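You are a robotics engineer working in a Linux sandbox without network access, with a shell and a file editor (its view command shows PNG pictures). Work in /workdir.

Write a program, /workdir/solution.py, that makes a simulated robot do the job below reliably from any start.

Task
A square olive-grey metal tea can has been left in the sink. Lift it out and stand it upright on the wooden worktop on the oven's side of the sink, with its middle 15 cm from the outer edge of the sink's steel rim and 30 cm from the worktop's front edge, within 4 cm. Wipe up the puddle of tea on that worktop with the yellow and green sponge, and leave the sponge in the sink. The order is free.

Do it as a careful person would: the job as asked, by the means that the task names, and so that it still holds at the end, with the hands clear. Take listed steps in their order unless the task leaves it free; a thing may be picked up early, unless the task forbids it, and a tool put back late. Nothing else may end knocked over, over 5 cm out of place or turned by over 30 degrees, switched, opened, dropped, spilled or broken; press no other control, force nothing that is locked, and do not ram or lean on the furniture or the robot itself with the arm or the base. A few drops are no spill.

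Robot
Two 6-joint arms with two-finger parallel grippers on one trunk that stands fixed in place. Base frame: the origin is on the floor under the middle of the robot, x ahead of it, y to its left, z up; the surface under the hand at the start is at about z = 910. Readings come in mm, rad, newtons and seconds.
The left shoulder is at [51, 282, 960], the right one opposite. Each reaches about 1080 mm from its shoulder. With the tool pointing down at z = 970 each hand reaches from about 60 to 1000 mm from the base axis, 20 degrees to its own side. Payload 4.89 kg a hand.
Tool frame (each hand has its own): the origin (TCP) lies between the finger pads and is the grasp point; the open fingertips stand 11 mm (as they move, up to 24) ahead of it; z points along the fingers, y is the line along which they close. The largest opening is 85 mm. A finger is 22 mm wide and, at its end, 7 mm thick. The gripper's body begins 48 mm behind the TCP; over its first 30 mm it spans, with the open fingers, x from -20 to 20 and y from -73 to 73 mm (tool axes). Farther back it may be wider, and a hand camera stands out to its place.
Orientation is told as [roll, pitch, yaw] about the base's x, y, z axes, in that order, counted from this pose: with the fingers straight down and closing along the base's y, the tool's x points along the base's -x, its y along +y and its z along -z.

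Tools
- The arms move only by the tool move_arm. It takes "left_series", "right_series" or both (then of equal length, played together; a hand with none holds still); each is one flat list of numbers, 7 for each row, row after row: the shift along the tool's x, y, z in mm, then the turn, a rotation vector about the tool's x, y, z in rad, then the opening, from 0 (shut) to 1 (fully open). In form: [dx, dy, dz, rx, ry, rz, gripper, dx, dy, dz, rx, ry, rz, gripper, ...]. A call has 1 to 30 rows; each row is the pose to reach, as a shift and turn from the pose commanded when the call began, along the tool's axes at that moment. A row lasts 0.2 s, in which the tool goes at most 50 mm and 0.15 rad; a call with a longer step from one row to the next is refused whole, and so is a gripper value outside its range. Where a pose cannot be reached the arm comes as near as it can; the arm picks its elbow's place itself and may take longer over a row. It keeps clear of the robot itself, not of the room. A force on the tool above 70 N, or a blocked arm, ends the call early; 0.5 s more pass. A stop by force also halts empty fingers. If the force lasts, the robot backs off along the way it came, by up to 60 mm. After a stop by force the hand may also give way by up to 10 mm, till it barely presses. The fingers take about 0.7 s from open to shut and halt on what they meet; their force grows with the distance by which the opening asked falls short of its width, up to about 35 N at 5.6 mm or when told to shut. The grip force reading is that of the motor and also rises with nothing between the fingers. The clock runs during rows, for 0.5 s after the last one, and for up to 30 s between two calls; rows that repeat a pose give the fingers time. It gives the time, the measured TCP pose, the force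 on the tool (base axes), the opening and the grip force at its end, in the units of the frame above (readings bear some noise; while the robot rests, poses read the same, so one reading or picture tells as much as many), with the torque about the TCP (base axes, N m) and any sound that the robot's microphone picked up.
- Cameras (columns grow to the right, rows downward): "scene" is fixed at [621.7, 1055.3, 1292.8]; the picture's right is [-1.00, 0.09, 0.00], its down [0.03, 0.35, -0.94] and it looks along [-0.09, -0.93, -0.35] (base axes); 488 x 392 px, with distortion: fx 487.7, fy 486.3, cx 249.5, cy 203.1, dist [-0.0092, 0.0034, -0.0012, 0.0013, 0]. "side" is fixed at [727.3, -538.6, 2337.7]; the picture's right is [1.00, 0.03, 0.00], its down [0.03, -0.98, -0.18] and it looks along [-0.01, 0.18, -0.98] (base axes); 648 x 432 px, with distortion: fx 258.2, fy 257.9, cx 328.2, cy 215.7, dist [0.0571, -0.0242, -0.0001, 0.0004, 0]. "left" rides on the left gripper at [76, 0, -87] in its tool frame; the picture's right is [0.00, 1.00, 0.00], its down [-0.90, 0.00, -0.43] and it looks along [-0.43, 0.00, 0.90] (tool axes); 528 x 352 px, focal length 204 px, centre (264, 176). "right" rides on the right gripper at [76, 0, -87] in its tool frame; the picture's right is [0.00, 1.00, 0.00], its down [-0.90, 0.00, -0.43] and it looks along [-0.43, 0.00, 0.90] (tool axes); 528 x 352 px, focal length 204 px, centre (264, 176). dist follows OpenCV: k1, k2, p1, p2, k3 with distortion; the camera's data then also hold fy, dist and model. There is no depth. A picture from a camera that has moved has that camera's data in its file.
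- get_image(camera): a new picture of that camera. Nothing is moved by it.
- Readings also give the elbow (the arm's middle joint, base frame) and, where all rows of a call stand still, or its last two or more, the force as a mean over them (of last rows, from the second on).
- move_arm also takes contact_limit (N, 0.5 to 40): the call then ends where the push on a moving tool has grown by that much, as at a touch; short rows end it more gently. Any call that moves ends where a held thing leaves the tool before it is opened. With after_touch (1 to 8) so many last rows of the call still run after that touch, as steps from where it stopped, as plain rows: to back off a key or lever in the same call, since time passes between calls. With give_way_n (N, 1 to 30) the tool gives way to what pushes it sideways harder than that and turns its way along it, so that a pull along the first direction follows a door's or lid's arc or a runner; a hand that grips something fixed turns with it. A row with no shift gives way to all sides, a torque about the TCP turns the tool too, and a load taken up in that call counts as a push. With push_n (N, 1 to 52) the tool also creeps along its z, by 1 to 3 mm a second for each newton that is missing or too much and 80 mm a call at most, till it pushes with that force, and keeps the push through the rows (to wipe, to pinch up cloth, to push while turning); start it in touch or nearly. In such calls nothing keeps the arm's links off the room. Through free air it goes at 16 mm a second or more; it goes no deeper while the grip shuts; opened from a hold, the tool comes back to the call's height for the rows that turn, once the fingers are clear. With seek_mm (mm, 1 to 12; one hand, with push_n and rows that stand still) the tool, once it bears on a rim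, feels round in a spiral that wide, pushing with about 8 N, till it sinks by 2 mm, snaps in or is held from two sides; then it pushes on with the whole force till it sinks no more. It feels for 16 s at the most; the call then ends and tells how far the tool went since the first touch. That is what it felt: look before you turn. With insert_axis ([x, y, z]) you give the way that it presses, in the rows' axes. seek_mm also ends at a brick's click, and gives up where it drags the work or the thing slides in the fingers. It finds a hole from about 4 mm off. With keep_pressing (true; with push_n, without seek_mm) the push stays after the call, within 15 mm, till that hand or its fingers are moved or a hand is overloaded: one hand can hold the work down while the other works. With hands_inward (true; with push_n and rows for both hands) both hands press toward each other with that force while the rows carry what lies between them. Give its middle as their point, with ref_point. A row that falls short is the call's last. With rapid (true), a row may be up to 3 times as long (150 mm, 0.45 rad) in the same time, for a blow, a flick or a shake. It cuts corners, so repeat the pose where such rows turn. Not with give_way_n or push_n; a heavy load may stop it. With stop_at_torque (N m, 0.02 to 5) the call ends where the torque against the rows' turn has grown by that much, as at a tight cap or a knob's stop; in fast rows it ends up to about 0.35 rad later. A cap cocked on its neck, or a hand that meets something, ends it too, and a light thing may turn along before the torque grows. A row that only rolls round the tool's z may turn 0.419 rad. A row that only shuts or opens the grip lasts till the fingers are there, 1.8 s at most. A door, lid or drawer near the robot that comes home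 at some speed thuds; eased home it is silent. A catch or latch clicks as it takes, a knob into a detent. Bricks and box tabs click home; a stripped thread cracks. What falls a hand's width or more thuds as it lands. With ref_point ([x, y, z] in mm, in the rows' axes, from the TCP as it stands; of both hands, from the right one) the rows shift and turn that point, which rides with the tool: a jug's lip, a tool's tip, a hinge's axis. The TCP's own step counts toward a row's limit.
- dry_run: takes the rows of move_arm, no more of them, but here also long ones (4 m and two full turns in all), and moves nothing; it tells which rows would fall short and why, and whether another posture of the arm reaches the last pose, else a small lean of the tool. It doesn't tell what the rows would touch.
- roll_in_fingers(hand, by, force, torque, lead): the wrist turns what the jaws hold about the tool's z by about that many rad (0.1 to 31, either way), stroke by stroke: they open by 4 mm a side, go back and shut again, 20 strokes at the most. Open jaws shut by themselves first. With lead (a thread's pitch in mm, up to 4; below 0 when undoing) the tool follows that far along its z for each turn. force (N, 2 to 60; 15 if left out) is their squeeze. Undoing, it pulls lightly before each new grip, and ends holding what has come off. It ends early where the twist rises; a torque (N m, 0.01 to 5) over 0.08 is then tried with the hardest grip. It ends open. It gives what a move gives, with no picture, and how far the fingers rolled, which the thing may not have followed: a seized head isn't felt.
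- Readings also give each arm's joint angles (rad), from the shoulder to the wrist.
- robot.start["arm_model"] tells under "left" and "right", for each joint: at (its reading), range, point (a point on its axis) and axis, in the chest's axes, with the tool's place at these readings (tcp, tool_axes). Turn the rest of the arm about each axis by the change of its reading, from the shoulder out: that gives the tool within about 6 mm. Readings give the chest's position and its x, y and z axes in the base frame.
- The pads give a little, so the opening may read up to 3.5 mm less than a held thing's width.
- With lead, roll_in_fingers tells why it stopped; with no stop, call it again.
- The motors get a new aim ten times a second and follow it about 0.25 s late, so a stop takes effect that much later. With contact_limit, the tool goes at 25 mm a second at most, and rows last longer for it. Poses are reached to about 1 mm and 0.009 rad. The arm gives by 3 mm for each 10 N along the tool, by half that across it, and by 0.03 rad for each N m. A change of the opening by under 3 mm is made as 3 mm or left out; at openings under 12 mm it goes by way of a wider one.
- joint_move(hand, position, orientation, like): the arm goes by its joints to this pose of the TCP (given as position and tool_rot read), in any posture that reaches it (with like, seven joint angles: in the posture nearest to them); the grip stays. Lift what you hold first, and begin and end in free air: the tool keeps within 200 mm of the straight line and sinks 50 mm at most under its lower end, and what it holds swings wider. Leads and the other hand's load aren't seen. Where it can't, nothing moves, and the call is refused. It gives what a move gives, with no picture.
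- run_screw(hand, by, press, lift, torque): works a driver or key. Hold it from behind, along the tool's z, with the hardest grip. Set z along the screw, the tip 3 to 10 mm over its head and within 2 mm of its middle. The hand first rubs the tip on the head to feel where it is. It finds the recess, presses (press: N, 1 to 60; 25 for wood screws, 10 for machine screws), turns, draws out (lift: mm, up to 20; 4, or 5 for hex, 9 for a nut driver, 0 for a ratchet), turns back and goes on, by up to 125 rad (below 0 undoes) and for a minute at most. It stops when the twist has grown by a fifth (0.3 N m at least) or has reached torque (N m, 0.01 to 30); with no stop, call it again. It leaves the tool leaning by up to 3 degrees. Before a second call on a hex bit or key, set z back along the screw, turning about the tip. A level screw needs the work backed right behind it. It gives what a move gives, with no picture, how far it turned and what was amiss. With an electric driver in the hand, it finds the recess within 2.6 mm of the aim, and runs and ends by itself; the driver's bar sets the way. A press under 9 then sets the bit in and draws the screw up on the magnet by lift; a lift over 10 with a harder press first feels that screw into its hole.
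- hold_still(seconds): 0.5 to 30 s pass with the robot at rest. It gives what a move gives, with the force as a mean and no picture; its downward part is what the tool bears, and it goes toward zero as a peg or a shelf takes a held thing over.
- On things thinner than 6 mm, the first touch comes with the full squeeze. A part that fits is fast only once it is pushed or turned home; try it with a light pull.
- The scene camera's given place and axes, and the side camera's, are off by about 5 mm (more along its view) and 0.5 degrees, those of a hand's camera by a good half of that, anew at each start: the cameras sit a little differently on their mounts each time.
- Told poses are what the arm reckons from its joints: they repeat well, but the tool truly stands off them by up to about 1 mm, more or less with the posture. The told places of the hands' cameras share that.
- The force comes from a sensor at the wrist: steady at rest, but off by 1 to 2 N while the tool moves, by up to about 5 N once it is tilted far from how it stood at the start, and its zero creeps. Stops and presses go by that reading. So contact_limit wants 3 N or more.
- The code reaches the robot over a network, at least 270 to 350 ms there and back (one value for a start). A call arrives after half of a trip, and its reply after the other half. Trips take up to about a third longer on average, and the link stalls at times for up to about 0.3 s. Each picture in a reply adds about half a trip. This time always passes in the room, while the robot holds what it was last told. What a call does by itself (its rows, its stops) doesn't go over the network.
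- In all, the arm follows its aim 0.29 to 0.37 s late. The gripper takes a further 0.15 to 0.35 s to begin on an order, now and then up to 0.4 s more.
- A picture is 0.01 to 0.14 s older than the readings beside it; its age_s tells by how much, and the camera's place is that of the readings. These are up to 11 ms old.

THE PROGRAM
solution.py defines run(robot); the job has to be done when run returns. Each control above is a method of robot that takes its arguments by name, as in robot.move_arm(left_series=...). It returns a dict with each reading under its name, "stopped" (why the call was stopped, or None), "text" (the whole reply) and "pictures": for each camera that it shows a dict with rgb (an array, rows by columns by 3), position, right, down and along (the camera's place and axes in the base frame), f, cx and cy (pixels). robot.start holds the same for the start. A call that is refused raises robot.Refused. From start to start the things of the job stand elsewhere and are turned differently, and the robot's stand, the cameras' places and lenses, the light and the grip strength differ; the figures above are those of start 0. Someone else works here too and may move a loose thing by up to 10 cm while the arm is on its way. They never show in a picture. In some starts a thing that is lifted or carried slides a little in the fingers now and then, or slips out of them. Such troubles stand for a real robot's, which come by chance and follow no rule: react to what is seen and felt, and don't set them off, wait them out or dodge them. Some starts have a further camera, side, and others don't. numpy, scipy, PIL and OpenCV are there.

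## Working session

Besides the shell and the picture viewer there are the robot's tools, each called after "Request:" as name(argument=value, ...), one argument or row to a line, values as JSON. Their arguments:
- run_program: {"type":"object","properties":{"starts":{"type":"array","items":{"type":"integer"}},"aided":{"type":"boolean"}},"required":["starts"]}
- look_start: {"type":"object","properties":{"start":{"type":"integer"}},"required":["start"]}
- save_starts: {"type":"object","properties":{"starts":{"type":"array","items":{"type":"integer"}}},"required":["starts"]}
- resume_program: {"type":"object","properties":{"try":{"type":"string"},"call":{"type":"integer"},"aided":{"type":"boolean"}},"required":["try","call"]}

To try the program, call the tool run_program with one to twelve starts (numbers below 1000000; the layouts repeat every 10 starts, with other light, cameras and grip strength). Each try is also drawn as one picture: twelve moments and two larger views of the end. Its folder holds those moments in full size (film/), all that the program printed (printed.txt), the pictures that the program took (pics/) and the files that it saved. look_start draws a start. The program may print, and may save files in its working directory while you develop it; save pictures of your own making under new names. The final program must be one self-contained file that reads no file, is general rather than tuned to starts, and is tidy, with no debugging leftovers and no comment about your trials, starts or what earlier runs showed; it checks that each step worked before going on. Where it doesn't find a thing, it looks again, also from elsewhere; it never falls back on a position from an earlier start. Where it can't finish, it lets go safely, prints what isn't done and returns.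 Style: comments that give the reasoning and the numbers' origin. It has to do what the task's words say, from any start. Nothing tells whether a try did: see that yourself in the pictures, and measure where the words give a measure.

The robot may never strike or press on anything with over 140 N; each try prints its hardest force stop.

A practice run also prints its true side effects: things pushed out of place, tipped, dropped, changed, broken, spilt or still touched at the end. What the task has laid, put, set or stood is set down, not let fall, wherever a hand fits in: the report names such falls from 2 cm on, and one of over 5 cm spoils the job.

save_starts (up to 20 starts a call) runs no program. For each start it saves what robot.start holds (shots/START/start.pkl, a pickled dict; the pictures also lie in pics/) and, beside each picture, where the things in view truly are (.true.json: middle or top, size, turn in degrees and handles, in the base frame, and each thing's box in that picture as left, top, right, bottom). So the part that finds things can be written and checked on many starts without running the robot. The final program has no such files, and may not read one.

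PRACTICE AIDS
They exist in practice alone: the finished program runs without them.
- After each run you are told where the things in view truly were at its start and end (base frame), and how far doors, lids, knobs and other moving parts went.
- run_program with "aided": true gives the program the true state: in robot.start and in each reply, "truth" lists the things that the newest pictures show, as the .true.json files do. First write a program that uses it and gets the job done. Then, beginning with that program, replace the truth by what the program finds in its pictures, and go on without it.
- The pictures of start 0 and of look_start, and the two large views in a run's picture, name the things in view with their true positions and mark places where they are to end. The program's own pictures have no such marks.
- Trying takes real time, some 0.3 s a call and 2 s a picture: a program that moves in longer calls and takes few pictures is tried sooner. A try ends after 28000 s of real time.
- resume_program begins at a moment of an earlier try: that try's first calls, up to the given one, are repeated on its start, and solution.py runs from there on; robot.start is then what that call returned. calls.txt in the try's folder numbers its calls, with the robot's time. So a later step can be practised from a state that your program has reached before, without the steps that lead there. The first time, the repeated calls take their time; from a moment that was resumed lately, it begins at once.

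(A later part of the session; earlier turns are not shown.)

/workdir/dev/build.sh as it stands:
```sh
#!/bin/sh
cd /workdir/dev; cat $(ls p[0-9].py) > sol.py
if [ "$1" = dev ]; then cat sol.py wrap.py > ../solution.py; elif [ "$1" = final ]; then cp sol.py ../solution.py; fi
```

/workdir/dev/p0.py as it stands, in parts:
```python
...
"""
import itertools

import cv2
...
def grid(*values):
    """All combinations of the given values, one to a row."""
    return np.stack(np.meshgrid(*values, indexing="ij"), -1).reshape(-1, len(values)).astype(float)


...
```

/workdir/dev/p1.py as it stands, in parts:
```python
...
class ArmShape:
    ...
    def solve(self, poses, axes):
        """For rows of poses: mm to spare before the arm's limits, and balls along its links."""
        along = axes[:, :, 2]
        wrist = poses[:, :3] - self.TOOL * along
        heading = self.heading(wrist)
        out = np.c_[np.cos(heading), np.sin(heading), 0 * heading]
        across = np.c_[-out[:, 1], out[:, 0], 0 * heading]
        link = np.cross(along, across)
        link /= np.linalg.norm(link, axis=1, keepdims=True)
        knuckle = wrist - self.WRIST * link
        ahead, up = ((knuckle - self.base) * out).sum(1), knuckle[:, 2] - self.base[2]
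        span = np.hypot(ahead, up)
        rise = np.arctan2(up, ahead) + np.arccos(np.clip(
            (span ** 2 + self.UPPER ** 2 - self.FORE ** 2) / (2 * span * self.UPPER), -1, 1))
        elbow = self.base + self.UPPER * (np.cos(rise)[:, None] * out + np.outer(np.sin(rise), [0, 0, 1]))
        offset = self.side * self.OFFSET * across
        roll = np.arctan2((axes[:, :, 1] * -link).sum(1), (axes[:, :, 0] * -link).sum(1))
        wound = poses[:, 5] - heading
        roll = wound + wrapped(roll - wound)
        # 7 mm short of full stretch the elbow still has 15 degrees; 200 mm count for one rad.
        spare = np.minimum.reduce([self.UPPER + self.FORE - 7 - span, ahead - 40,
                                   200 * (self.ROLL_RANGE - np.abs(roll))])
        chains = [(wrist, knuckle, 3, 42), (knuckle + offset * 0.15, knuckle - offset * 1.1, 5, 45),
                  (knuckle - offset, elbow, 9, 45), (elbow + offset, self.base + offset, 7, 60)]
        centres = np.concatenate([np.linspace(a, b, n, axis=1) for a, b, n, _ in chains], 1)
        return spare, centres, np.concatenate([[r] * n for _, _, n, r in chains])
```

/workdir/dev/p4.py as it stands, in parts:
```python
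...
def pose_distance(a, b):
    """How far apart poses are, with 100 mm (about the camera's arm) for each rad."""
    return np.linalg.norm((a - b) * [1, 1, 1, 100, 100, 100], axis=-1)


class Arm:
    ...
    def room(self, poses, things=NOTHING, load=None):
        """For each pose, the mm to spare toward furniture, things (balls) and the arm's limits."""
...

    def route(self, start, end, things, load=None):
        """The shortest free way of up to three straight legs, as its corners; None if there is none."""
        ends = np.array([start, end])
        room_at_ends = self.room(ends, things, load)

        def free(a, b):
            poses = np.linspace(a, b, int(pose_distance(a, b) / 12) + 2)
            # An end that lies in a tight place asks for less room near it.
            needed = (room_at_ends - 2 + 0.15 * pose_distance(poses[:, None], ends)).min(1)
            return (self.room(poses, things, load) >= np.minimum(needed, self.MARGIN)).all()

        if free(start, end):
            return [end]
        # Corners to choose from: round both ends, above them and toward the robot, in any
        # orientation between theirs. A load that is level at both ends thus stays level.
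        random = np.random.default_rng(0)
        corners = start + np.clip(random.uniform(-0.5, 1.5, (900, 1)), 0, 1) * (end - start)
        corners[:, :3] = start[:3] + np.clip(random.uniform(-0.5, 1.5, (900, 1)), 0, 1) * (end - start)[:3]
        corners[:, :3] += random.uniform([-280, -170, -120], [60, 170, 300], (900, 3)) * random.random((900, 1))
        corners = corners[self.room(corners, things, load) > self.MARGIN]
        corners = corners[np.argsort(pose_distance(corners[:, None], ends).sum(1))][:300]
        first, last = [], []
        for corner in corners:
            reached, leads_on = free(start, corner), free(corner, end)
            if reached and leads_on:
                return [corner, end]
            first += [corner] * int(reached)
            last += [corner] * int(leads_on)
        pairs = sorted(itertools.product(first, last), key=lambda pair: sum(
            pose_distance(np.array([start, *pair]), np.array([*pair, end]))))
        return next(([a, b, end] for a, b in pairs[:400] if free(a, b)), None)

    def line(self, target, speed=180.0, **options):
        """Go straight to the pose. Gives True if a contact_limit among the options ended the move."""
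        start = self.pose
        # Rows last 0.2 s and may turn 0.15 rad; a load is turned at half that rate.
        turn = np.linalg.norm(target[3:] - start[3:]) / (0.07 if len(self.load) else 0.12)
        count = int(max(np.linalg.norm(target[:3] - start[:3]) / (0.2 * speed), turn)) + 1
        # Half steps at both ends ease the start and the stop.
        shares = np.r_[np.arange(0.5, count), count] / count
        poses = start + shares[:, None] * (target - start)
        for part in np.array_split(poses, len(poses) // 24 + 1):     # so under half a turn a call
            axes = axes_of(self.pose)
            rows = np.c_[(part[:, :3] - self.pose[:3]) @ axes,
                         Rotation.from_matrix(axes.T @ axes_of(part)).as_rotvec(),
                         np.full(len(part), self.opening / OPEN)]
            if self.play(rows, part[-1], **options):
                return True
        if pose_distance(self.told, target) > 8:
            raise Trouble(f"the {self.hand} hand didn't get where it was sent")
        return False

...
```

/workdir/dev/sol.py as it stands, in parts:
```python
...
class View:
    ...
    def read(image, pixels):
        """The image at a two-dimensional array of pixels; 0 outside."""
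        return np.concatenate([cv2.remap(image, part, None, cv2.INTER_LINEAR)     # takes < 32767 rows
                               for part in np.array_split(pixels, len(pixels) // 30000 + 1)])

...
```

```bash
cd /workdir/dev; python3 - <<'E'
s=open('p4.py').read()
a=s.index("    def route("); b=s.index("    def line(")
s=s[:a]+'''    def route(self, start, end, things, load=None):
        """A short free way of straight legs, as its corners; None if none is found."""
        ends = np.array([start, end])
        room_at_ends = self.room(ends, things, load)

        def fit(poses):
            # An end that lies in a tight place asks for less room near it.
            needed = (room_at_ends - 2 + 0.12 * pose_distance(poses[:, None], ends)).min(1)
            return self.room(poses, things, load) >= np.minimum(needed, self.MARGIN)

        def free(a, b):
            poses = np.linspace(a, b, int(pose_distance(a, b) / 12) + 2)
            return fit(poses[::4]).all() and fit(poses).all()

        if free(start, end):
            return [end]
        # Corners to choose from lie round the ends and the middle, mostly above them and toward the
        # robot. Their orientations lie between those of the ends, so a level load stays level.
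        steps = grid((-220, -140, -70, -25, 0, 40), (-140, -60, 0, 60, 140), (-60, 0, 60, 120, 180, 230))
        shares = grid((0, 0.5, 1), (0, 0.5, 1))
        middles = start + np.repeat(shares, 3, axis=1) * (end - start)
        nodes = (middles[:, None] + np.c_[steps, 0 * steps]).reshape(-1, 6)
        nodes = np.unique(np.round(nodes[fit(nodes)], 3), axis=0)
        nodes = np.r_[ends, nodes[np.random.default_rng(0).permutation(len(nodes))[:500]]]
        # Best-first search; a leg is only tested when its turn comes. Each corner costs like 60 mm.
        to_end = 1.5 * pose_distance(nodes, end)
        queue, came_from = [(0.0, 0.0, 0, None)], {}
        for _ in range(6000):
            while queue and queue[0][2] in came_from:
                heapq.heappop(queue)
            if not queue:
                break
            _, cost, node, before = heapq.heappop(queue)
            if before is not None and not free(nodes[before], nodes[node]):
                continue
            came_from[node] = before
            if node == 1:
                corners = []
                while node != 0:
                    corners, node = [nodes[node]] + corners, came_from[node]
                return corners
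            legs = pose_distance(nodes, nodes[node])
            for k in {1, *np.argsort(legs)[:120]} - came_from.keys():
                heapq.heappush(queue, (cost + legs[k] + 60 + to_end[k], cost + legs[k] + 60, k, node))
        return None

'''+s[b:]
open('p4.py','w').write(s)
s=open('p0.py').read()
s=s.replace("import itertools\n","import heapq\nimport itertools\n")
open('p0.py','w').write(s)
s=open('p1.py').read()
s=s.replace('''        # 7 mm short of full stretch the elbow still has 15 degrees; 200 mm count for one rad.
        spare = np.minimum.reduce([self.UPPER + self.FORE - 7 - span, ahead - 40,''','''        # 7 mm short of full stretch the elbow still has 15 degrees. The limits are known better than
        # the room is, so a mm of reach counts double, and a rad of the last joint as 200 mm.
        spare = np.minimum.reduce([2 * (self.UPPER + self.FORE - 7 - span), ahead - 40,''')
open('p1.py','w').write(s)
E
./build.sh dev; python3 fake.py | sed 's/array//g; s/  */ /g'
```

```text
== 0
sponge left [ 624 -180 939 0 0 52] [15.] [([ 624, -180, 1004, 0, 0, 52])] 5.4
 30 [([ 473, -235, 979, 0, 0, 45])] 0.0
 30 [([ 533, 58, 1014, 0, 0, 45]), ([533, 258, 954, 0, 0, 45]), ([663, 470, 869, 0, 0, 45]), ([733, 470, 809, 0, 0, 45])] 0.1
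can right [578 302 812 0 0 87] [43.] [([578, 302, 878, 0, 0, 87])] 0.1
 30 [([ 618, 162, 1032, 0, 0, 90]), ([ 630, -70, 1023, 0, 0, 90])] 0.1
== 1
sponge right [ 660 -503 939 0 0 -24] [15.] [([ 660, -503, 1004, 0, 0, -24])] 2.3
 30 [([ 523, -235, 979, 0, 0, -30])] 0.0
 27 [([ 633, -62, 1014, 0, 0, -30]), ([638, 170, 989, 0, 0, -30]), ([663, 230, 869, 0, 0, -30]), ([663, 230, 809, 0, 0, -30])] 0.2
can left [636 400 812 0 0 21] [31.] [([636, 400, 878, 0, 0, 21])] 0.0
 30 [([658, 225, 998, 0, 0, 15]), ([ 658, 105, 1058, 0, 0, 15]), ([ 680, -70, 1023, 0, 0, 15])] 0.1
== 2
sponge right [ 757 -268 939 0 0 12] [15.] [([ 757, -268, 1004, 0, 0, 12])] 3.6
 30 [([ 523, -235, 979, 0, 0, 15])] 0.0
 28 [([ 633, -62, 1014, 0, 0, 15]), ([638, 170, 989, 0, 0, 15]), ([663, 230, 869, 0, 0, 15]), ([663, 230, 809, 0, 0, 15])] 0.2
can left [606 409 812 0 0 140] [40.] [([606, 409, 878, 0, 0, 140])] 0.0
 29 [([618, 230, 998, 0, 0, 130]), ([ 643, 110, 1058, 0, 0, 120]), ([ 680, -70, 1023, 0, 0, 120])] 0.1
== 3
sponge NONE
can left [632 286 812 0 -20 -64] [26.] [([622, 306, 874, 0, -20, -64])] 0.1
 30 [([656, 298, 998, 0, -20, -62]), ([ 696, 158, 1058, 0, -20, -60]), ([ 680, 30, 1023, 0, -20, -60])] 0.3
== 4
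sponge left [ 444 -363 939 0 -10 -68] [14.] [([ 440, -353, 1003, 0, -10, -68])] 4.6
 30 [([ 523, -185, 979, 0, -10, -75])] 0.0
 26 [([563, -45, 979, 0, -10, -75]), ([ 583, 108, 1014, 0, -10, -60]), ([643, 220, 989, 0, -10, -45]), ([713, 280, 869, 0, -10, -45]), ([783, 280, 809, 0, -10, -45])] 0.2
can left [669 419 812 0 -10 26] [52.] [([659, 414, 877, 0, -10, 26])] 0.0
 30 [([674, 260, 998, 0, -10, 30]), ([ 674, 140, 1058, 0, -10, 30]), ([ 680, -20, 1023, 0, -10, 30])] 0.1
== 5
sponge left [ 800 -153 939 0 -20 -65] [13.] [([ 791, -133, 1000, 0, -20, -65])] 4.1
 30 [([ 523, -185, 979, 0, -20, -60])] 0.0
 30 [([ 583, -12, 1014, 0, -20, -60]), ([ 628, 188, 1014, 0, -20, -60]), ([713, 380, 869, 0, -20, -60]), ([783, 440, 809, 0, -20, -60])] 0.1
can left [612 251 812 0 -10 -75] [26.] [([609, 262, 877, 0, -10, -75])] 0.1
 30 [([621, 256, 998, 0, -10, -75]), ([ 646, 116, 1058, 0, -10, -75]), ([ 680, -20, 1023, 0, -10, -75])] 0.2
== 6
sponge right [ 816 -351 939 0 10 -32] [14.] [([ 826, -357, 1003, 0, 10, -32])] 2.3
 30 [([ 573, -235, 979, 0, 10, -30])] 0.0
 26 [([613, -95, 979, 0, 10, -30]), ([ 613, 58, 1014, 0, 10, -30]), ([628, 170, 989, 0, 10, -30]), ([653, 230, 869, 0, 10, -37]), ([653, 230, 809, 0, 10, -45])] 0.4
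can left [844 227 812 0 -10 -43] [31.] [([836, 235, 877, 0, -10, -43])] 0.1
 30 [([787, 218, 998, 0, -10, -44]), ([ 762, 138, 1058, 0, -10, -45]), ([ 730, -70, 1023, 0, -10, -45])] 0.7
== 7
sponge right [ 593 -551 939 0 0 -83] [15.] [([ 593, -551, 1004, 0, 0, -83])] 3.8
 30 [([ 473, -285, 979, 0, 0, -90])] 0.0
 26 [([ 503, -112, 1014, 0, 0, -90]), ([ 528, 88, 1014, 0, 0, -90]), ([558, 180, 929, 0, 0, -90]), ([583, 180, 809, 0, 0, -90])] 0.3
can left [685 298 812 0 -20 16] [59.] [([664, 292, 874, 0, -20, 16])] 0.1
 30 [([658, 149, 998, 0, -20, 16]), ([ 632, 29, 1058, 0, -20, 15]), ([ 630, -120, 1023, 0, -20, 15])] 0.2
== 8
sponge right [ 731 -1050 939 0 -20 -24] [13.] [([ 711, -1041, 1000, 0, -20, -24])] 2.8
 30 [([ 573, -885, 979, 0, -20, -30])] 0.0
 30 [([ 648, -712, 1014, 0, -20, -30]), ([ 713, -512, 1014, 0, -20, -30]), ([ 748, -420, 929, 0, -20, -30]), ([ 773, -420, 809, 0, -20, -30])] 0.2
can right [ 616 -238 812 0 30 11] [24.] [([ 560, -466, 1088, 0, 15, 6]), ([ 585, -346, 1028, 0, 15, 6]), ([ 625, -266, 968, 0, 15, 6]), ([ 648, -232, 869, 0, 30, 11])] 0.3
 29 [([ 648, -339, 1058, 0, 30, 45]), ([ 603, -479, 1058, 0, 30, 45]), ([ 730, -720, 1023, 0, 30, 45])] 0.2
== 9
sponge right [ 589 -426 939 0 0 -102] [15.] [([ 589, -426, 1004, 0, 0, -102])] 4.3
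 30 [([ 573, -285, 979, 0, 0, -105])] 0.0
 28 [([ 603, -112, 1014, 0, 0, -105]), ([ 628, 88, 1014, 0, 0, -105]), ([ 658, 180, 929, 0, 0, -105]), ([ 683, 180, 809, 0, 0, -105])] 0.2
can left [862 268 812 0 -30 -40] [17.] [([837, 289, 869, 0, -30, -40])] 0.0
 30 [([771, 214, 938, 0, -30, -40]), ([ 726, 74, 1058, 0, -30, -43]), ([ 730, -120, 1023, 0, -30, -45])] 0.1
```

```bash
cd /workdir/dev; python3 - <<'E'
s=open('p4.py').read()
s=s.replace('''                corners = []
                while node != 0:
                    corners, node = [nodes[node]] + corners, came_from[node]
                return corners
''','''                corners = [end]
                while node != 0:
                    node = came_from[node]
                    if node != 0 and not free(nodes[came_from[node]], corners[0]):
                        corners.insert(0, nodes[node])
                return corners
''')
open('p4.py','w').write(s)
E
./build.sh dev
```

```text
(no output)
```

Request:
run_program(
  starts=[1,2,4,5,6,7,8,9,10,11,16,19],
  aided=true,
)

```text
start 1: the program ran to its end; ended at 181 s after 83 calls; force stops 0; side effects: none; picture: runs/006_start1/film.png
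truly, at the start (base frame, mm): olive tea tin middle [636.0, 400.0, 787.0], turned 111.0 degrees; right kitchen unit worktop top [688.0, -547.0, 910.0], turned -90.0 degrees; sponge middle [660.0, -503.0, 926.0]; sink bowl inside top [693.0, 350.0, 740.0], turned -90.0 degrees; tap spout middle [850.0, 350.0, 1182.0], turned to 0.0 degrees (shut 0.0, open 60.0); tea towel middle [550.0, -681.0, 913.0], its own corners [[717.0, -795.0, 911.0], [715.0, -791.0, 913.0], [709.0, -792.0, 914.0], [704.0, -792.0, 916.0]], 26% lying open; oven mode dial middle [365.0, -145.0, 806.0], turned to 0.0 degrees (shut 0.0, open 270.0); tap lever middle [928.0, 291.0, 982.0], turned to -0.0 degrees (shut 0.0, open 40.0)
truly, at the end (base frame, mm): olive tea tin middle [679.0, -67.0, 957.0], turned 105.0 degrees; right kitchen unit worktop top [688.0, -547.0, 910.0], turned -90.0 degrees; sponge middle [663.0, 233.0, 756.0]; sink bowl inside top [693.0, 350.0, 740.0], turned -90.0 degrees; oven temperature dial middle [365.0, -485.0, 806.0], turned to 0.0 degrees (shut 0.0, open 260.0); tea towel middle [550.0, -681.0, 913.0], its own corners [[717.0, -795.0, 911.0], [715.0, -791.0, 913.0], [709.0, -792.0, 914.0], [704.0, -792.0, 916.0]], 26% lying open
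truly, parts that move: tap spout turns from 0 (shut) to 60 (open) degrees: 0 at the start, 0 to 0 on the way, 0 at the end; oven mode dial turns from 0 (shut) to 270 (open) degrees: 0 at the start, 0 to 0 on the way, 0 at the end; tap lever turns from 0 (shut) to 40 (open) degrees: -0 at the start, -0 to -0 on the way, -0 at the end; oven temperature dial turns from 0 (shut) to 260 (open) degrees: 0 at the start, 0 to 0 on the way, 0 at the end; oven door turns from 0 (shut) to 88 (open) degrees: -0 at the start, -0 to -0 on the way, -0 at the end
mage {'camera': 'left'}
CAN [636.0, 400.0, 787.0] 111.0 0
  #56 t125.1 left 9r [635.8, 399.8, 877.0] [0.0, 0.0, 0.364] F [0.0, 0.7, 0.4] w 85.2 0.1  
  #57 get_image {'camera': 'left'}
CAN [636.0, 400.0, 787.0] 111.0 0
  #58 t126.9 left 2r [635.7, 399.8, 866.7] [0.0, 0.0, 0.364] F [-0.7, -0.2, 0.6] w 85.2 0.2  
  #59 get_image {'camera': 'left'}
CAN [636.0, 400.0, 787.0] 111.0 0
  #60 t130.6 left 12r [636.1, 399.8, 812.6] [0.0, 0.0, 0.364] F [0.6, -0.1, 0.5] w 85.2 0.0  
  #61 t133.0 left 1r [636.1, 399.8, 813.1] [0.002, 0.0, 0.364] F [0.2, 0.1, 3.0] w 77.6 24.1  
  #62 t134.9 left 5r [635.7, 399.9, 852.8] [0.002, 0.0, 0.364] F [-0.1, 0.1, -2.2] w 77.6 23.9  
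  #63 get_image {'camera': 'left'}
  #64 t136.7 left 2r [635.7, 399.9, 852.5] [0.002, 0.0, 0.364] F [-0.2, 0.1, -2.2] w 77.6 23.7  
  #65 t141.2 left 17r [698.0, 107.0, 1058.5] [-0.007, 0.002, 0.26] F [-0.4, 0.8, -2.1] w 77.6 23.5  
  #66 t143.9 left 9r [679.6, -66.3, 1023.4] [-0.003, 0.0, 0.253] F [0.2, 1.0, -1.1] w 77.6 23.8  
  #67 get_image {'camera': 'left'}
  #68 t147.9 left 15r [679.0, -66.2, 983.1] [-0.002, 0.0, 0.253] F [-0.3, 0.1, 0.8] w 77.6 23.2 stopped in row 14 (left hand): the force on the tool changed by as much as was asked; the commanded pose now lies on the row's line, as far along as t 
  #69 t149.4 left 1r [679.0, -66.2, 983.1] [-0.002, 0.0, 0.253] F [-0.5, 0.0, 0.6] w 85.2 0.0  
  #70 t151.6 left 6r [678.8, -66.4, 1048.0] [-0.002, 0.0, 0.253] F [0.2, -0.4, -0.4] w 85.2 0.0  
  #71 get_image {'camera': 'left'}
CAN [679.0, -67.0, 957.0] 105.0 0
  #72 t156.9 left 20r [298.6, 478.4, 1201.1] [-0.003, -0.002, 0.005] F [0.0, 0.1, 1.1] w 85.2 0.1  
  #73 t160.3 right 12r [670.3, -365.4, 1220.0] [-0.003, 0.0, -0.009] F [0.2, 0.2, 0.4] w 85.2 0.0  
  #74 get_image {'camera': 'right'}
  #75 t163.9 right 11r [714.8, -38.0, 1160.6] [-0.003, 0.002, -1.005] F [0.3, -0.2, 0.4] w 85.2 0.1  
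  #76 get_image {'camera': 'right'}
  #77 t168.9 right 18r [300.0, -479.3, 1199.5] [0.005, 0.0, -0.003] F [0.5, 0.1, 0.0] w 85.2 0.0  
  #78 t172.7 left 14r [645.7, 252.3, 1042.8] [0.004, 0.003, -0.003] F [-0.5, -0.1, 0.3] w 85.2 0.0  
  #79 get_image {'camera': 'left'}
  #80 t174.9 left 4r [620.9, 353.1, 1043.2] [0.002, 0.002, -0.003] F [-0.6, -0.2, 0.1] w 85.2 0.1  
  #81 t176.7 left 4r [646.7, 453.6, 1043.5] [0.0, 0.004, -0.004] F [-0.5, 0.1, 0.2] w 85.2 0.0  
  #82 get_image {'camera': 'left'}
  #83 t180.4 left 12r [299.2, 480.1, 1199.5] [0.002, 0.0, -0.004] F [0.3, 0.0, -0.5] w 85.2 0.0  
cpu 9.693382543

start 2: the program ran to its end; ended at 188 s after 81 calls; force stops 0; side effects: none; picture: runs/006_start2/film.png
truly, at the start (base frame, mm): olive tea tin middle [606.0, 409.0, 787.0], turned 140.0 degrees; right kitchen unit worktop top [688.0, -547.0, 910.0], turned -90.0 degrees; sponge middle [757.0, -268.0, 926.0]; sink bowl inside top [693.0, 350.0, 740.0], turned -90.0 degrees; tap spout middle [850.0, 350.0, 1182.0], turned to 0.0 degrees (shut 0.0, open 60.0); oven mode dial middle [365.0, -145.0, 806.0], turned to 0.0 degrees (shut 0.0, open 270.0)
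truly, at the end (base frame, mm): olive tea tin middle [674.0, -73.0, 957.0], turned 134.0 degrees; right kitchen unit worktop top [688.0, -547.0, 910.0], turned -90.0 degrees; sponge middle [661.0, 227.0, 756.0]; sink bowl inside top [693.0, 350.0, 740.0], turned -90.0 degrees; oven temperature dial middle [365.0, -485.0, 806.0], turned to 0.0 degrees (shut 0.0, open 260.0); tea towel middle [550.0, -682.0, 913.0], its own corners [[717.0, -796.0, 911.0], [715.0, -791.0, 913.0], [708.0, -792.0, 914.0], [704.0, -792.0, 916.0]], 26% lying open
truly, parts that move: tap spout turns from 0 (shut) to 60 (open) degrees: 0 at the start, 0 to 0 on the way, 0 at the end; oven mode dial turns from 0 (shut) to 270 (open) degrees: 0 at the start, 0 to 0 on the way, 0 at the end; oven temperature dial turns from 0 (shut) to 260 (open) degrees: 0 at the start, 0 to 0 on the way, 0 at the end; tap lever turns from 0 (shut) to 40 (open) degrees: -0 at the start, -0 to -0 on the way, -0 at the end
 -0.2, -0.3] w 85.3 0.0  
  #54 t129.7 left 13r [606.6, 408.2, 878.1] [0.004, 0.002, 2.442] F [0.1, 0.0, 0.0] w 85.3 0.1  
  #55 get_image {'camera': 'left'}
CAN [606.0, 409.0, 787.0] 140.0 0
  #56 t131.7 left 2r [606.2, 408.6, 867.4] [0.004, 0.0, 2.442] F [0.4, -0.2, -0.2] w 85.3 0.1  
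  #57 get_image {'camera': 'left'}
CAN [606.0, 409.0, 787.0] 140.0 0
  #58 t135.6 left 12r [605.9, 408.8, 812.4] [0.004, 0.0, 2.44] F [0.4, 0.0, 0.2] w 85.3 0.1  
  #59 t137.8 left 1r [605.9, 408.8, 812.8] [0.005, 0.0, 2.44] F [-0.1, 0.2, -0.2] w 77.7 31.6  
  #60 t139.8 left 5r [605.9, 408.7, 852.6] [0.004, 0.0, 2.44] F [0.2, 0.2, -2.2] w 77.7 31.5  
  #61 get_image {'camera': 'left'}
  #62 t141.8 left 2r [605.8, 408.7, 852.7] [-0.005, 0.0, 2.447] F [0.3, 0.4, -1.8] w 77.7 31.7  
  #63 t146.1 left 15r [639.5, 167.4, 1056.6] [0.0, 0.002, 2.396] F [0.4, 0.2, -1.8] w 77.7 30.9  
  #64 t149.5 left 12r [673.5, -73.2, 1022.0] [-0.004, -0.005, 2.349] F [0.2, 0.0, -1.7] w 77.7 31.5  
  #65 get_image {'camera': 'left'}
  #66 t153.4 left 14r [673.8, -73.6, 983.2] [-0.004, -0.005, 2.349] F [0.3, -0.3, -1.7] w 77.7 32.1 stopped in row 12 (left hand): the force on the tool changed by as much as was asked; the commanded pose now lies on the row's line, as far along as t 
  #67 t155.1 left 1r [673.8, -73.5, 983.4] [-0.004, -0.005, 2.341] F [0.4, -0.1, -0.1] w 85.3 0.1  
  #68 t157.3 left 6r [673.5, -73.6, 1048.6] [-0.004, -0.003, 2.341] F [0.2, 0.2, -0.6] w 85.3 0.0  
  #69 get_image {'camera': 'left'}
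CAN [674.0, -73.0, 957.0] 134.0 0
  #70 t163.0 left 21r [300.3, 481.5, 1196.4] [-0.007, -0.002, -0.004] F [0.4, -0.2, -0.7] w 85.3 0.0  
  #71 t166.4 right 12r [665.9, -375.4, 1217.8] [-0.004, 0.0, -0.014] F [-1.1, 0.0, -0.7] w 85.3 0.1  
  #72 get_image {'camera': 'right'}
  #73 t170.4 right 11r [712.8, -47.1, 1158.9] [-0.002, -0.002, -1.016] F [0.9, 0.1, 0.8] w 85.3 0.0  
  #74 get_image {'camera': 'right'}
  #75 t175.6 right 18r [299.6, -479.4, 1198.4] [0.007, 0.0, -0.002] F [0.0, 0.6, 0.1] w 85.3 0.0  
  #76 t179.5 left 14r [643.7, 247.3, 1041.6] [-0.005, -0.002, -0.01] F [0.1, 0.0, -0.7] w 85.3 0.1  
  #77 get_image {'camera': 'left'}
  #78 t182.2 left 5r [619.4, 388.4, 1041.7] [-0.003, 0.002, -0.011] F [0.4, -0.3, -0.5] w 85.3 0.1  
  #79 t183.8 left 3r [646.3, 447.9, 1042.5] [-0.003, 0.004, -0.011] F [0.3, 0.0, -0.4] w 85.3 0.0  
  #80 get_image {'camera': 'left'}
  #81 t187.8 left 12r [300.3, 479.9, 1198.5] [-0.001, -0.003, -0.004] F [0.7, -0.3, -0.5] w 85.3 0.1  
cpu 11.759199043

start 4: the program ran to its end; ended at 197 s after 87 calls; force stops 0; side effects: none; picture: runs/006_start4/film.png
truly, at the start (base frame, mm): olive tea tin middle [669.0, 419.0, 787.0], turned 26.0 degrees; right kitchen unit worktop top [688.0, -497.0, 910.0], turned -90.0 degrees; sponge middle [444.0, -363.0, 926.0]; sink bowl inside top [693.0, 400.0, 740.0], turned -90.0 degrees; tap spout middle [850.0, 400.0, 1182.0], turned to 0.0 degrees (shut 0.0, open 60.0); oven mode dial middle [365.0, -95.0, 806.0], turned to 0.0 degrees (shut 0.0, open 270.0)
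truly, at the end (base frame, mm): olive tea tin middle [678.0, -23.0, 957.0], turned 30.0 degrees; right kitchen unit worktop top [688.0, -497.0, 910.0], turned -90.0 degrees; sponge middle [776.0, 277.0, 756.0]; sink bowl inside top [693.0, 400.0, 740.0], turned -90.0 degrees; oven temperature dial middle [365.0, -435.0, 806.0], turned to 0.0 degrees (shut 0.0, open 260.0); tea towel middle [550.0, -632.0, 913.0], its own corners [[717.0, -746.0, 911.0], [715.0, -741.0, 913.0], [708.0, -742.0, 914.0], [704.0, -742.0, 916.0]], 26% lying open
truly, parts that move: tap spout turns from 0 (shut) to 60 (open) degrees: 0 at the start, 0 to 0 on the way, 0 at the end; oven mode dial turns from 0 (shut) to 270 (open) degrees: 0 at the start, 0 to 0 on the way, 0 at the end; oven temperature dial turns from 0 (shut) to 260 (open) degrees: 0 at the start, 0 to 0 on the way, 0 at the end; tap lever turns from 0 (shut) to 40 (open) degrees: -0 at the start, -0 to -0 on the way, -0 at the end; oven door turns from 0 (shut) to 88 (open) degrees: -0 at the start, -0 to -0 on the way, -0 at the end
0.0, 0.1, -0.2] w 85.1 0.0  
  #60 get_image {'camera': 'left'}
CAN [669.0, 419.0, 787.0] 26.0 0
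  #61 t140.3 left 2r [660.1, 414.4, 866.5] [0.003, -0.178, 0.451] F [0.3, -0.1, 0.5] w 85.1 0.0  
  #62 get_image {'camera': 'left'}
CAN [669.0, 419.0, 787.0] 26.0 0
  #63 t144.2 left 12r [669.0, 418.7, 812.2] [0.003, -0.178, 0.451] F [0.2, 0.4, 0.3] w 85.1 0.1  
  #64 t146.4 left 1r [668.9, 418.7, 812.7] [-0.003, -0.176, 0.45] F [0.2, -0.2, 0.2] w 77.5 43.5  
  #65 t148.4 left 5r [669.6, 419.1, 852.2] [-0.002, -0.168, 0.459] F [-0.2, 0.1, -1.9] w 77.5 43.8  
  #66 get_image {'camera': 'left'}
  #67 t150.3 left 2r [669.6, 419.0, 852.1] [-0.002, -0.168, 0.459] F [-0.3, -0.1, -1.8] w 77.5 43.9  
  #68 t153.7 left 11r [673.4, 257.6, 997.3] [0.003, -0.167, 0.487] F [0.0, 0.7, -1.9] w 77.5 43.3  
  #69 t156.1 left 7r [673.1, 138.3, 1057.9] [0.003, -0.167, 0.487] F [-0.2, 0.5, -1.6] w 77.5 43.2  
  #70 t158.6 left 8r [677.6, -22.9, 1022.7] [-0.002, -0.174, 0.516] F [-0.2, 0.7, -1.2] w 77.5 43.0  
  #71 get_image {'camera': 'left'}
  #72 t162.7 left 14r [678.5, -22.6, 983.0] [0.0, -0.172, 0.516] F [0.3, 0.2, -1.4] w 77.5 43.7 stopped in row 13 (left hand): the force on the tool changed by as much as was asked; the commanded pose now lies on the row's line, as far along as t 
  #73 t164.1 left 1r [678.5, -22.6, 983.2] [0.0, -0.174, 0.516] F [0.0, 0.1, 0.2] w 85.1 0.1  
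  #74 t166.2 left 6r [668.0, -28.3, 1046.9] [-0.002, -0.174, 0.516] F [0.1, 0.1, -1.0] w 85.1 0.2  
  #75 get_image {'camera': 'left'}
CAN [678.0, -23.0, 957.0] 30.0 0
  #76 t171.5 left 19r [298.1, 478.1, 1199.1] [-0.004, -0.002, 0.0] F [0.2, -0.9, 0.1] w 85.1 0.2  
  #77 t175.1 right 13r [666.2, -322.0, 1219.0] [-0.002, 0.004, 0.0] F [0.3, -0.1, -0.4] w 85.1 0.1  
  #78 get_image {'camera': 'right'}
  #79 t179.1 right 12r [676.9, 59.0, 1138.7] [0.0, -0.267, -1.004] F [0.4, -0.4, -0.7] w 85.1 0.0  
  #80 get_image {'camera': 'right'}
  #81 t184.8 right 20r [299.1, -478.8, 1199.8] [0.005, 0.0, -0.005] F [0.6, 0.2, -0.4] w 85.1 0.0  
  #82 t188.6 left 13r [639.1, 297.3, 1042.7] [0.0, 0.0, 0.002] F [-0.2, 0.6, 0.7] w 85.1 0.0  
  #83 get_image {'camera': 'left'}
  #84 t191.0 left 4r [614.4, 397.6, 1043.6] [-0.002, -0.002, 0.002] F [0.2, -0.1, -0.1] w 85.1 0.1  
  #85 t192.8 left 4r [640.5, 497.8, 1043.3] [-0.002, 0.0, -0.007] F [-0.6, -0.6, 0.2] w 85.1 0.0  
  #86 get_image {'camera': 'left'}
  #87 t196.7 left 12r [299.8, 479.3, 1199.1] [0.005, -0.002, 0.0] F [0.3, -0.1, -0.3] w 85.1 0.0  
cpu 14.742069175

start 5: the program ran to its end; ended at 193 s after 83 calls; force stops 0; side effects: none; picture: runs/006_start5/film.png
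truly, at the start (base frame, mm): olive tea tin middle [612.0, 251.0, 787.0], turned 105.0 degrees; right kitchen unit worktop top [688.0, -497.0, 910.0], turned -90.0 degrees; sponge middle [800.0, -153.0, 926.0]; sink bowl inside top [693.0, 400.0, 740.0], turned -90.0 degrees; tap spout middle [850.0, 400.0, 1182.0], turned to 0.0 degrees (shut 0.0, open 60.0); tap lever middle [928.0, 340.0, 982.0], turned to -0.0 degrees (shut 0.0, open 40.0); oven mode dial middle [365.0, -95.0, 806.0], turned to 0.0 degrees (shut 0.0, open 270.0)
truly, at the end (base frame, mm): olive tea tin middle [637.0, -20.0, 957.0], turned 105.0 degrees; right kitchen unit worktop top [688.0, -497.0, 910.0], turned -90.0 degrees; sponge middle [693.0, 480.0, 756.0]; sink bowl inside top [693.0, 400.0, 740.0], turned -90.0 degrees; oven temperature dial middle [365.0, -435.0, 806.0], turned to 0.0 degrees (shut 0.0, open 260.0); tea towel middle [550.0, -632.0, 913.0], its own corners [[717.0, -746.0, 911.0], [715.0, -741.0, 913.0], [708.0, -742.0, 914.0], [704.0, -742.0, 916.0]], 26% lying open
truly, parts that move: tap spout turns from 0 (shut) to 60 (open) degrees: 0 at the start, 0 to 0 on the way, 0 at the end; tap lever turns from 0 (shut) to 40 (open) degrees: -0 at the start, -0 to -0 on the way, -0 at the end; oven mode dial turns from 0 (shut) to 270 (open) degrees: 0 at the start, 0 to 0 on the way, 0 at the end; oven temperature dial turns from 0 (shut) to 260 (open) degrees: 0 at the start, 0 to 0 on the way, 0 at the end; oven door turns from 0 (shut) to 88 (open) degrees: -0 at the start, -0 to -0 on the way, -0 at the end
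, 1.0] w 85.3 0.1  
  #56 get_image {'camera': 'left'}
CAN [696.0, 258.0, 787.0] 104.0 0
  #57 t136.6 left 6r [694.2, 267.2, 866.8] [0.0, -0.171, -1.33] F [-1.0, -0.2, 0.6] w 85.3 0.1  
  #58 get_image {'camera': 'left'}
CAN [696.0, 258.0, 787.0] 104.0 0
  #59 t140.7 left 13r [695.1, 258.4, 812.4] [0.002, -0.171, -1.33] F [-0.4, -0.1, 0.8] w 85.3 0.0  
  #60 t143.0 left 1r [695.2, 258.5, 812.6] [0.004, -0.171, -1.326] F [-0.9, -0.7, 2.5] w 77.6 42.5  
  #61 t145.0 left 5r [696.5, 258.5, 851.7] [-0.007, -0.178, -1.323] F [-0.3, 0.2, -2.3] w 77.6 42.3  
  #62 get_image {'camera': 'left'}
  #63 t146.8 left 2r [696.5, 258.4, 851.7] [0.002, -0.18, -1.325] F [-0.7, -0.2, -1.6] w 77.6 42.5  
  #64 t150.1 left 8r [706.0, 259.9, 997.5] [0.0, -0.18, -1.325] F [-0.7, -0.8, -1.5] w 77.6 42.8  
  #65 t152.7 left 8r [666.1, 119.5, 1057.7] [-0.002, -0.176, -1.316] F [-0.5, -0.4, -1.7] w 77.6 42.4  
  #66 t155.3 left 8r [636.2, -19.5, 1022.7] [0.0, -0.176, -1.316] F [-0.5, -0.4, -1.0] w 77.6 42.8  
  #67 get_image {'camera': 'left'}
  #68 t159.2 left 14r [636.7, -19.5, 982.7] [0.002, -0.175, -1.316] F [-0.7, -1.1, 0.8] w 77.6 42.8 stopped in row 13 (left hand): the force on the tool changed by as much as was asked; the commanded pose now lies on the row's line, as far along as t 
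  #69 t160.8 left 1r [636.7, -19.4, 982.7] [0.0, -0.175, -1.316] F [-0.1, -0.8, 0.8] w 85.3 0.1  
  #70 t163.0 left 6r [633.2, -7.8, 1046.8] [0.0, -0.175, -1.316] F [-1.1, -1.2, -1.1] w 85.3 0.0  
  #71 get_image {'camera': 'left'}
CAN [637.0, -20.0, 957.0] 105.0 0
  #72 t168.0 left 18r [299.5, 480.1, 1199.6] [-0.002, 0.0, 0.0] F [-0.1, -1.0, 0.3] w 85.3 0.1  
  #73 t171.7 right 13r [667.0, -317.8, 1220.0] [0.0, 0.001, 0.002] F [0.4, -0.2, 0.2] w 85.3 0.1  
  #74 get_image {'camera': 'right'}
  #75 t175.5 right 11r [703.5, 2.3, 1160.2] [0.0, 0.003, -0.744] F [0.0, -0.1, 0.1] w 85.3 0.0  
  #76 get_image {'camera': 'right'}
  #77 t180.8 right 19r [299.6, -478.5, 1200.0] [0.003, 0.0, 0.002] F [0.5, 0.7, 0.4] w 85.3 0.1  
  #78 t184.5 left 13r [643.6, 300.5, 1043.2] [-0.002, 0.004, -0.009] F [-0.6, 0.2, 0.6] w 85.3 0.1  
  #79 get_image {'camera': 'left'}
  #80 t187.2 left 5r [617.8, 440.9, 1043.0] [-0.005, 0.0, -0.009] F [-0.9, -1.0, -0.2] w 85.3 0.1  
  #81 t188.8 left 3r [645.4, 500.8, 1042.8] [-0.003, 0.002, -0.009] F [-1.0, -0.3, 0.2] w 85.3 0.2  
  #82 get_image {'camera': 'left'}
  #83 t192.7 left 12r [299.3, 478.7, 1199.0] [0.005, 0.0, 0.0] F [-0.1, -0.9, -0.7] w 85.3 0.2  
cpu 14.330810159

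start 6: the program ran to its end; ended at 190 s after 84 calls; force stops 0; side effects: none; picture: runs/006_start6/film.png
truly, at the start (base frame, mm): olive tea tin middle [844.0, 227.0, 787.0], turned 47.0 degrees; right kitchen unit worktop top [738.0, -547.0, 910.0], turned -90.0 degrees; sponge middle [816.0, -351.0, 926.0]; sink bowl inside top [743.0, 350.0, 740.0], turned -90.0 degrees; tap spout middle [900.0, 350.0, 1182.0], turned to 0.0 degrees (shut 0.0, open 60.0); oven mode dial middle [415.0, -145.0, 806.0], turned to 0.0 degrees (shut 0.0, open 270.0)
truly, at the end (base frame, mm): olive tea tin middle [730.0, -69.0, 957.0], turned 45.0 degrees; right kitchen unit worktop top [738.0, -547.0, 910.0], turned -90.0 degrees; sponge middle [655.0, 233.0, 756.0]; sink bowl inside top [743.0, 350.0, 740.0], turned -90.0 degrees; oven temperature dial middle [415.0, -485.0, 806.0], turned to 0.0 degrees (shut 0.0, open 260.0)
truly, parts that move: tap spout turns from 0 (shut) to 60 (open) degrees: 0 at the start, 0 to 0 on the way, 0 at the end; oven mode dial turns from 0 (shut) to 270 (open) degrees: 0 at the start, 0 to 0 on the way, 0 at the end; oven temperature dial turns from 0 (shut) to 260 (open) degrees: 0 at the start, 0 to 0 on the way, 0 at the end; tap lever turns from 0 (shut) to 40 (open) degrees: -0 at the start, -0 to -0 on the way, -0 at the end; oven door turns from 0 (shut) to 88 (open) degrees: -0 at the start, -0 to -0 on the way, -0 at the end
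, -0.747] F [0.7, 0.7, 1.1] w 85.1 0.0  
  #57 get_image {'camera': 'left'}
CAN [844.0, 227.0, 787.0] 47.0 0
  #58 t132.3 left 2r [837.3, 233.4, 866.4] [0.0, -0.176, -0.755] F [0.7, 0.6, 1.2] w 85.1 0.1  
  #59 get_image {'camera': 'left'}
CAN [844.0, 227.0, 787.0] 47.0 0
  #60 t136.3 left 12r [843.7, 227.4, 812.7] [0.0, -0.175, -0.755] F [0.3, 0.8, 1.2] w 85.1 0.0  
  #61 t138.4 left 1r [843.9, 227.6, 813.1] [0.003, -0.176, -0.751] F [0.4, 1.1, 1.1] w 77.4 33.1  
  #62 t140.4 left 5r [843.9, 227.5, 852.3] [0.002, -0.174, -0.751] F [0.5, 1.0, -1.1] w 77.4 32.6  
  #63 get_image {'camera': 'left'}
  #64 t142.3 left 2r [843.9, 227.5, 852.2] [0.002, -0.174, -0.751] F [0.3, 1.1, -1.1] w 77.4 32.3  
  #65 t145.3 left 8r [788.3, 219.9, 998.4] [0.0, -0.173, -0.766] F [1.0, 0.0, -1.1] w 77.4 32.7  
  #66 t147.4 left 6r [763.4, 140.0, 1057.7] [0.0, -0.173, -0.766] F [0.3, 0.4, -0.7] w 77.4 32.2  
  #67 t150.4 left 10r [730.7, -67.7, 1023.3] [-0.007, -0.175, -0.782] F [1.0, 0.4, -1.3] w 77.4 32.5  
  #68 get_image {'camera': 'left'}
  #69 t154.6 left 15r [731.9, -67.7, 983.3] [-0.001, -0.176, -0.782] F [0.7, 0.4, 1.0] w 77.4 32.1 stopped in row 14 (left hand): the force on the tool changed by as much as was asked; the commanded pose now lies on the row's line, as far along as t 
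  #70 t156.1 left 1r [730.7, -67.6, 983.4] [-0.001, -0.176, -0.782] F [0.7, 0.3, 0.4] w 85.1 0.1  
  #71 t158.3 left 6r [722.6, -59.6, 1047.0] [-0.001, -0.176, -0.782] F [0.6, 0.5, 0.3] w 85.1 0.1  
  #72 get_image {'camera': 'left'}
CAN [730.0, -69.0, 957.0] 45.0 0
  #73 t164.0 left 21r [302.0, 480.8, 1201.5] [-0.004, 0.0, -0.009] F [0.1, 0.8, -0.1] w 85.1 0.0  
  #74 t167.8 right 14r [727.4, -366.2, 1221.1] [-0.005, 0.003, 0.0] F [-0.3, 0.0, 0.3] w 85.1 0.1  
  #75 get_image {'camera': 'right'}
  #76 t171.7 right 12r [688.0, 20.2, 1191.8] [-0.005, -0.265, -0.735] F [0.4, -0.8, 1.0] w 85.1 0.0  
  #77 get_image {'camera': 'right'}
  #78 t177.0 right 19r [299.2, -478.7, 1200.3] [0.002, -0.002, -0.002] F [0.5, 0.5, 0.4] w 85.1 0.1  
  #79 t181.0 left 15r [699.0, 253.1, 1043.1] [0.002, 0.005, 0.0] F [1.1, 0.4, 0.2] w 85.1 0.0  
  #80 get_image {'camera': 'left'}
  #81 t183.5 left 4r [674.1, 353.5, 1043.3] [0.0, 0.002, 0.002] F [0.9, 0.7, 0.6] w 85.1 0.1  
  #82 t185.3 left 4r [699.1, 453.5, 1043.9] [0.0, 0.003, 0.002] F [0.5, 0.2, 0.5] w 85.1 0.1  
  #83 get_image {'camera': 'left'}
  #84 t189.5 left 13r [300.7, 480.3, 1198.8] [0.0, -0.003, 0.0] F [0.2, 0.4, 0.3] w 85.1 0.1  
cpu 11.369999201

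start 7: the program ran to its end; ended at 181 s after 82 calls; force stops 0; side effects: none; picture: runs/006_start7/film.png
truly, at the start (base frame, mm): olive tea tin middle [685.0, 298.0, 787.0], turned -74.0 degrees; right kitchen unit worktop top [638.0, -597.0, 910.0], turned -90.0 degrees; sponge middle [593.0, -551.0, 926.0]; sink bowl inside top [643.0, 300.0, 740.0], turned -90.0 degrees; tap spout middle [800.0, 300.0, 1182.0], turned to 0.0 degrees (shut 0.0, open 60.0); oven mode dial middle [315.0, -195.0, 806.0], turned to 0.0 degrees (shut 0.0, open 270.0)
truly, at the end (base frame, mm): olive tea tin middle [629.0, -122.0, 957.0], turned -75.0 degrees; right kitchen unit worktop top [638.0, -597.0, 910.0], turned -90.0 degrees; sponge middle [579.0, 177.0, 756.0]; sink bowl inside top [643.0, 300.0, 740.0], turned -90.0 degrees; oven temperature dial middle [315.0, -535.0, 806.0], turned to 0.0 degrees (shut 0.0, open 260.0); tea towel middle [500.0, -731.0, 913.0], its own corners [[667.0, -846.0, 911.0], [665.0, -841.0, 913.0], [659.0, -842.0, 914.0], [654.0, -842.0, 916.0]], 26% lying open
truly, parts that move: tap spout turns from 0 (shut) to 60 (open) degrees: 0 at the start, 0 to 0 on the way, 0 at the end; oven mode dial turns from 0 (shut) to 270 (open) degrees: 0 at the start, 0 to 0 on the way, 0 at the end; tap lever turns from 0 (shut) to 40 (open) degrees: -0 at the start, -0 to -0 on the way, -0 at the end; oven temperature dial turns from 0 (shut) to 260 (open) degrees: 0 at the start, 0 to 0 on the way, 0 at the end; oven door turns from 0 (shut) to 88 (open) degrees: -0 at the start, -0 to -0 on the way, -0 at the end
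55 get_image {'camera': 'left'}
CAN [727.0, 383.0, 787.0] -77.0 0
  #56 t124.4 left 6r [709.1, 378.6, 863.7] [-0.007, -0.349, 0.231] F [-1.4, -0.1, -0.1] w 85.2 0.1  
  #57 get_image {'camera': 'left'}
CAN [727.0, 383.0, 787.0] -77.0 0
  #58 t128.3 left 12r [727.0, 382.7, 812.5] [0.004, -0.352, 0.228] F [-1.6, -0.6, 0.8] w 85.2 0.1  
  #59 t130.4 left 1r [726.9, 382.6, 812.9] [0.002, -0.352, 0.228] F [-1.4, -0.5, 0.3] w 77.5 30.5  
  #60 t132.4 left 5r [726.9, 382.8, 852.3] [0.002, -0.352, 0.228] F [-1.5, -0.3, -1.1] w 77.5 30.5  
  #61 get_image {'camera': 'left'}
  #62 t134.2 left 2r [726.9, 382.8, 852.1] [0.002, -0.352, 0.228] F [-1.5, -0.7, -1.1] w 77.5 30.5  
  #63 t137.2 left 9r [607.5, 270.3, 938.4] [0.002, -0.352, 0.228] F [-1.5, 0.2, -1.5] w 77.5 30.3  
  #64 t140.0 left 9r [608.2, 130.2, 1058.0] [0.0, -0.346, 0.223] F [-1.4, -0.5, -1.6] w 77.5 30.4  
  #65 t143.3 left 12r [628.2, -123.0, 1023.6] [-0.002, -0.347, 0.246] F [-1.0, 0.0, -1.0] w 77.5 30.2  
  #66 get_image {'camera': 'left'}
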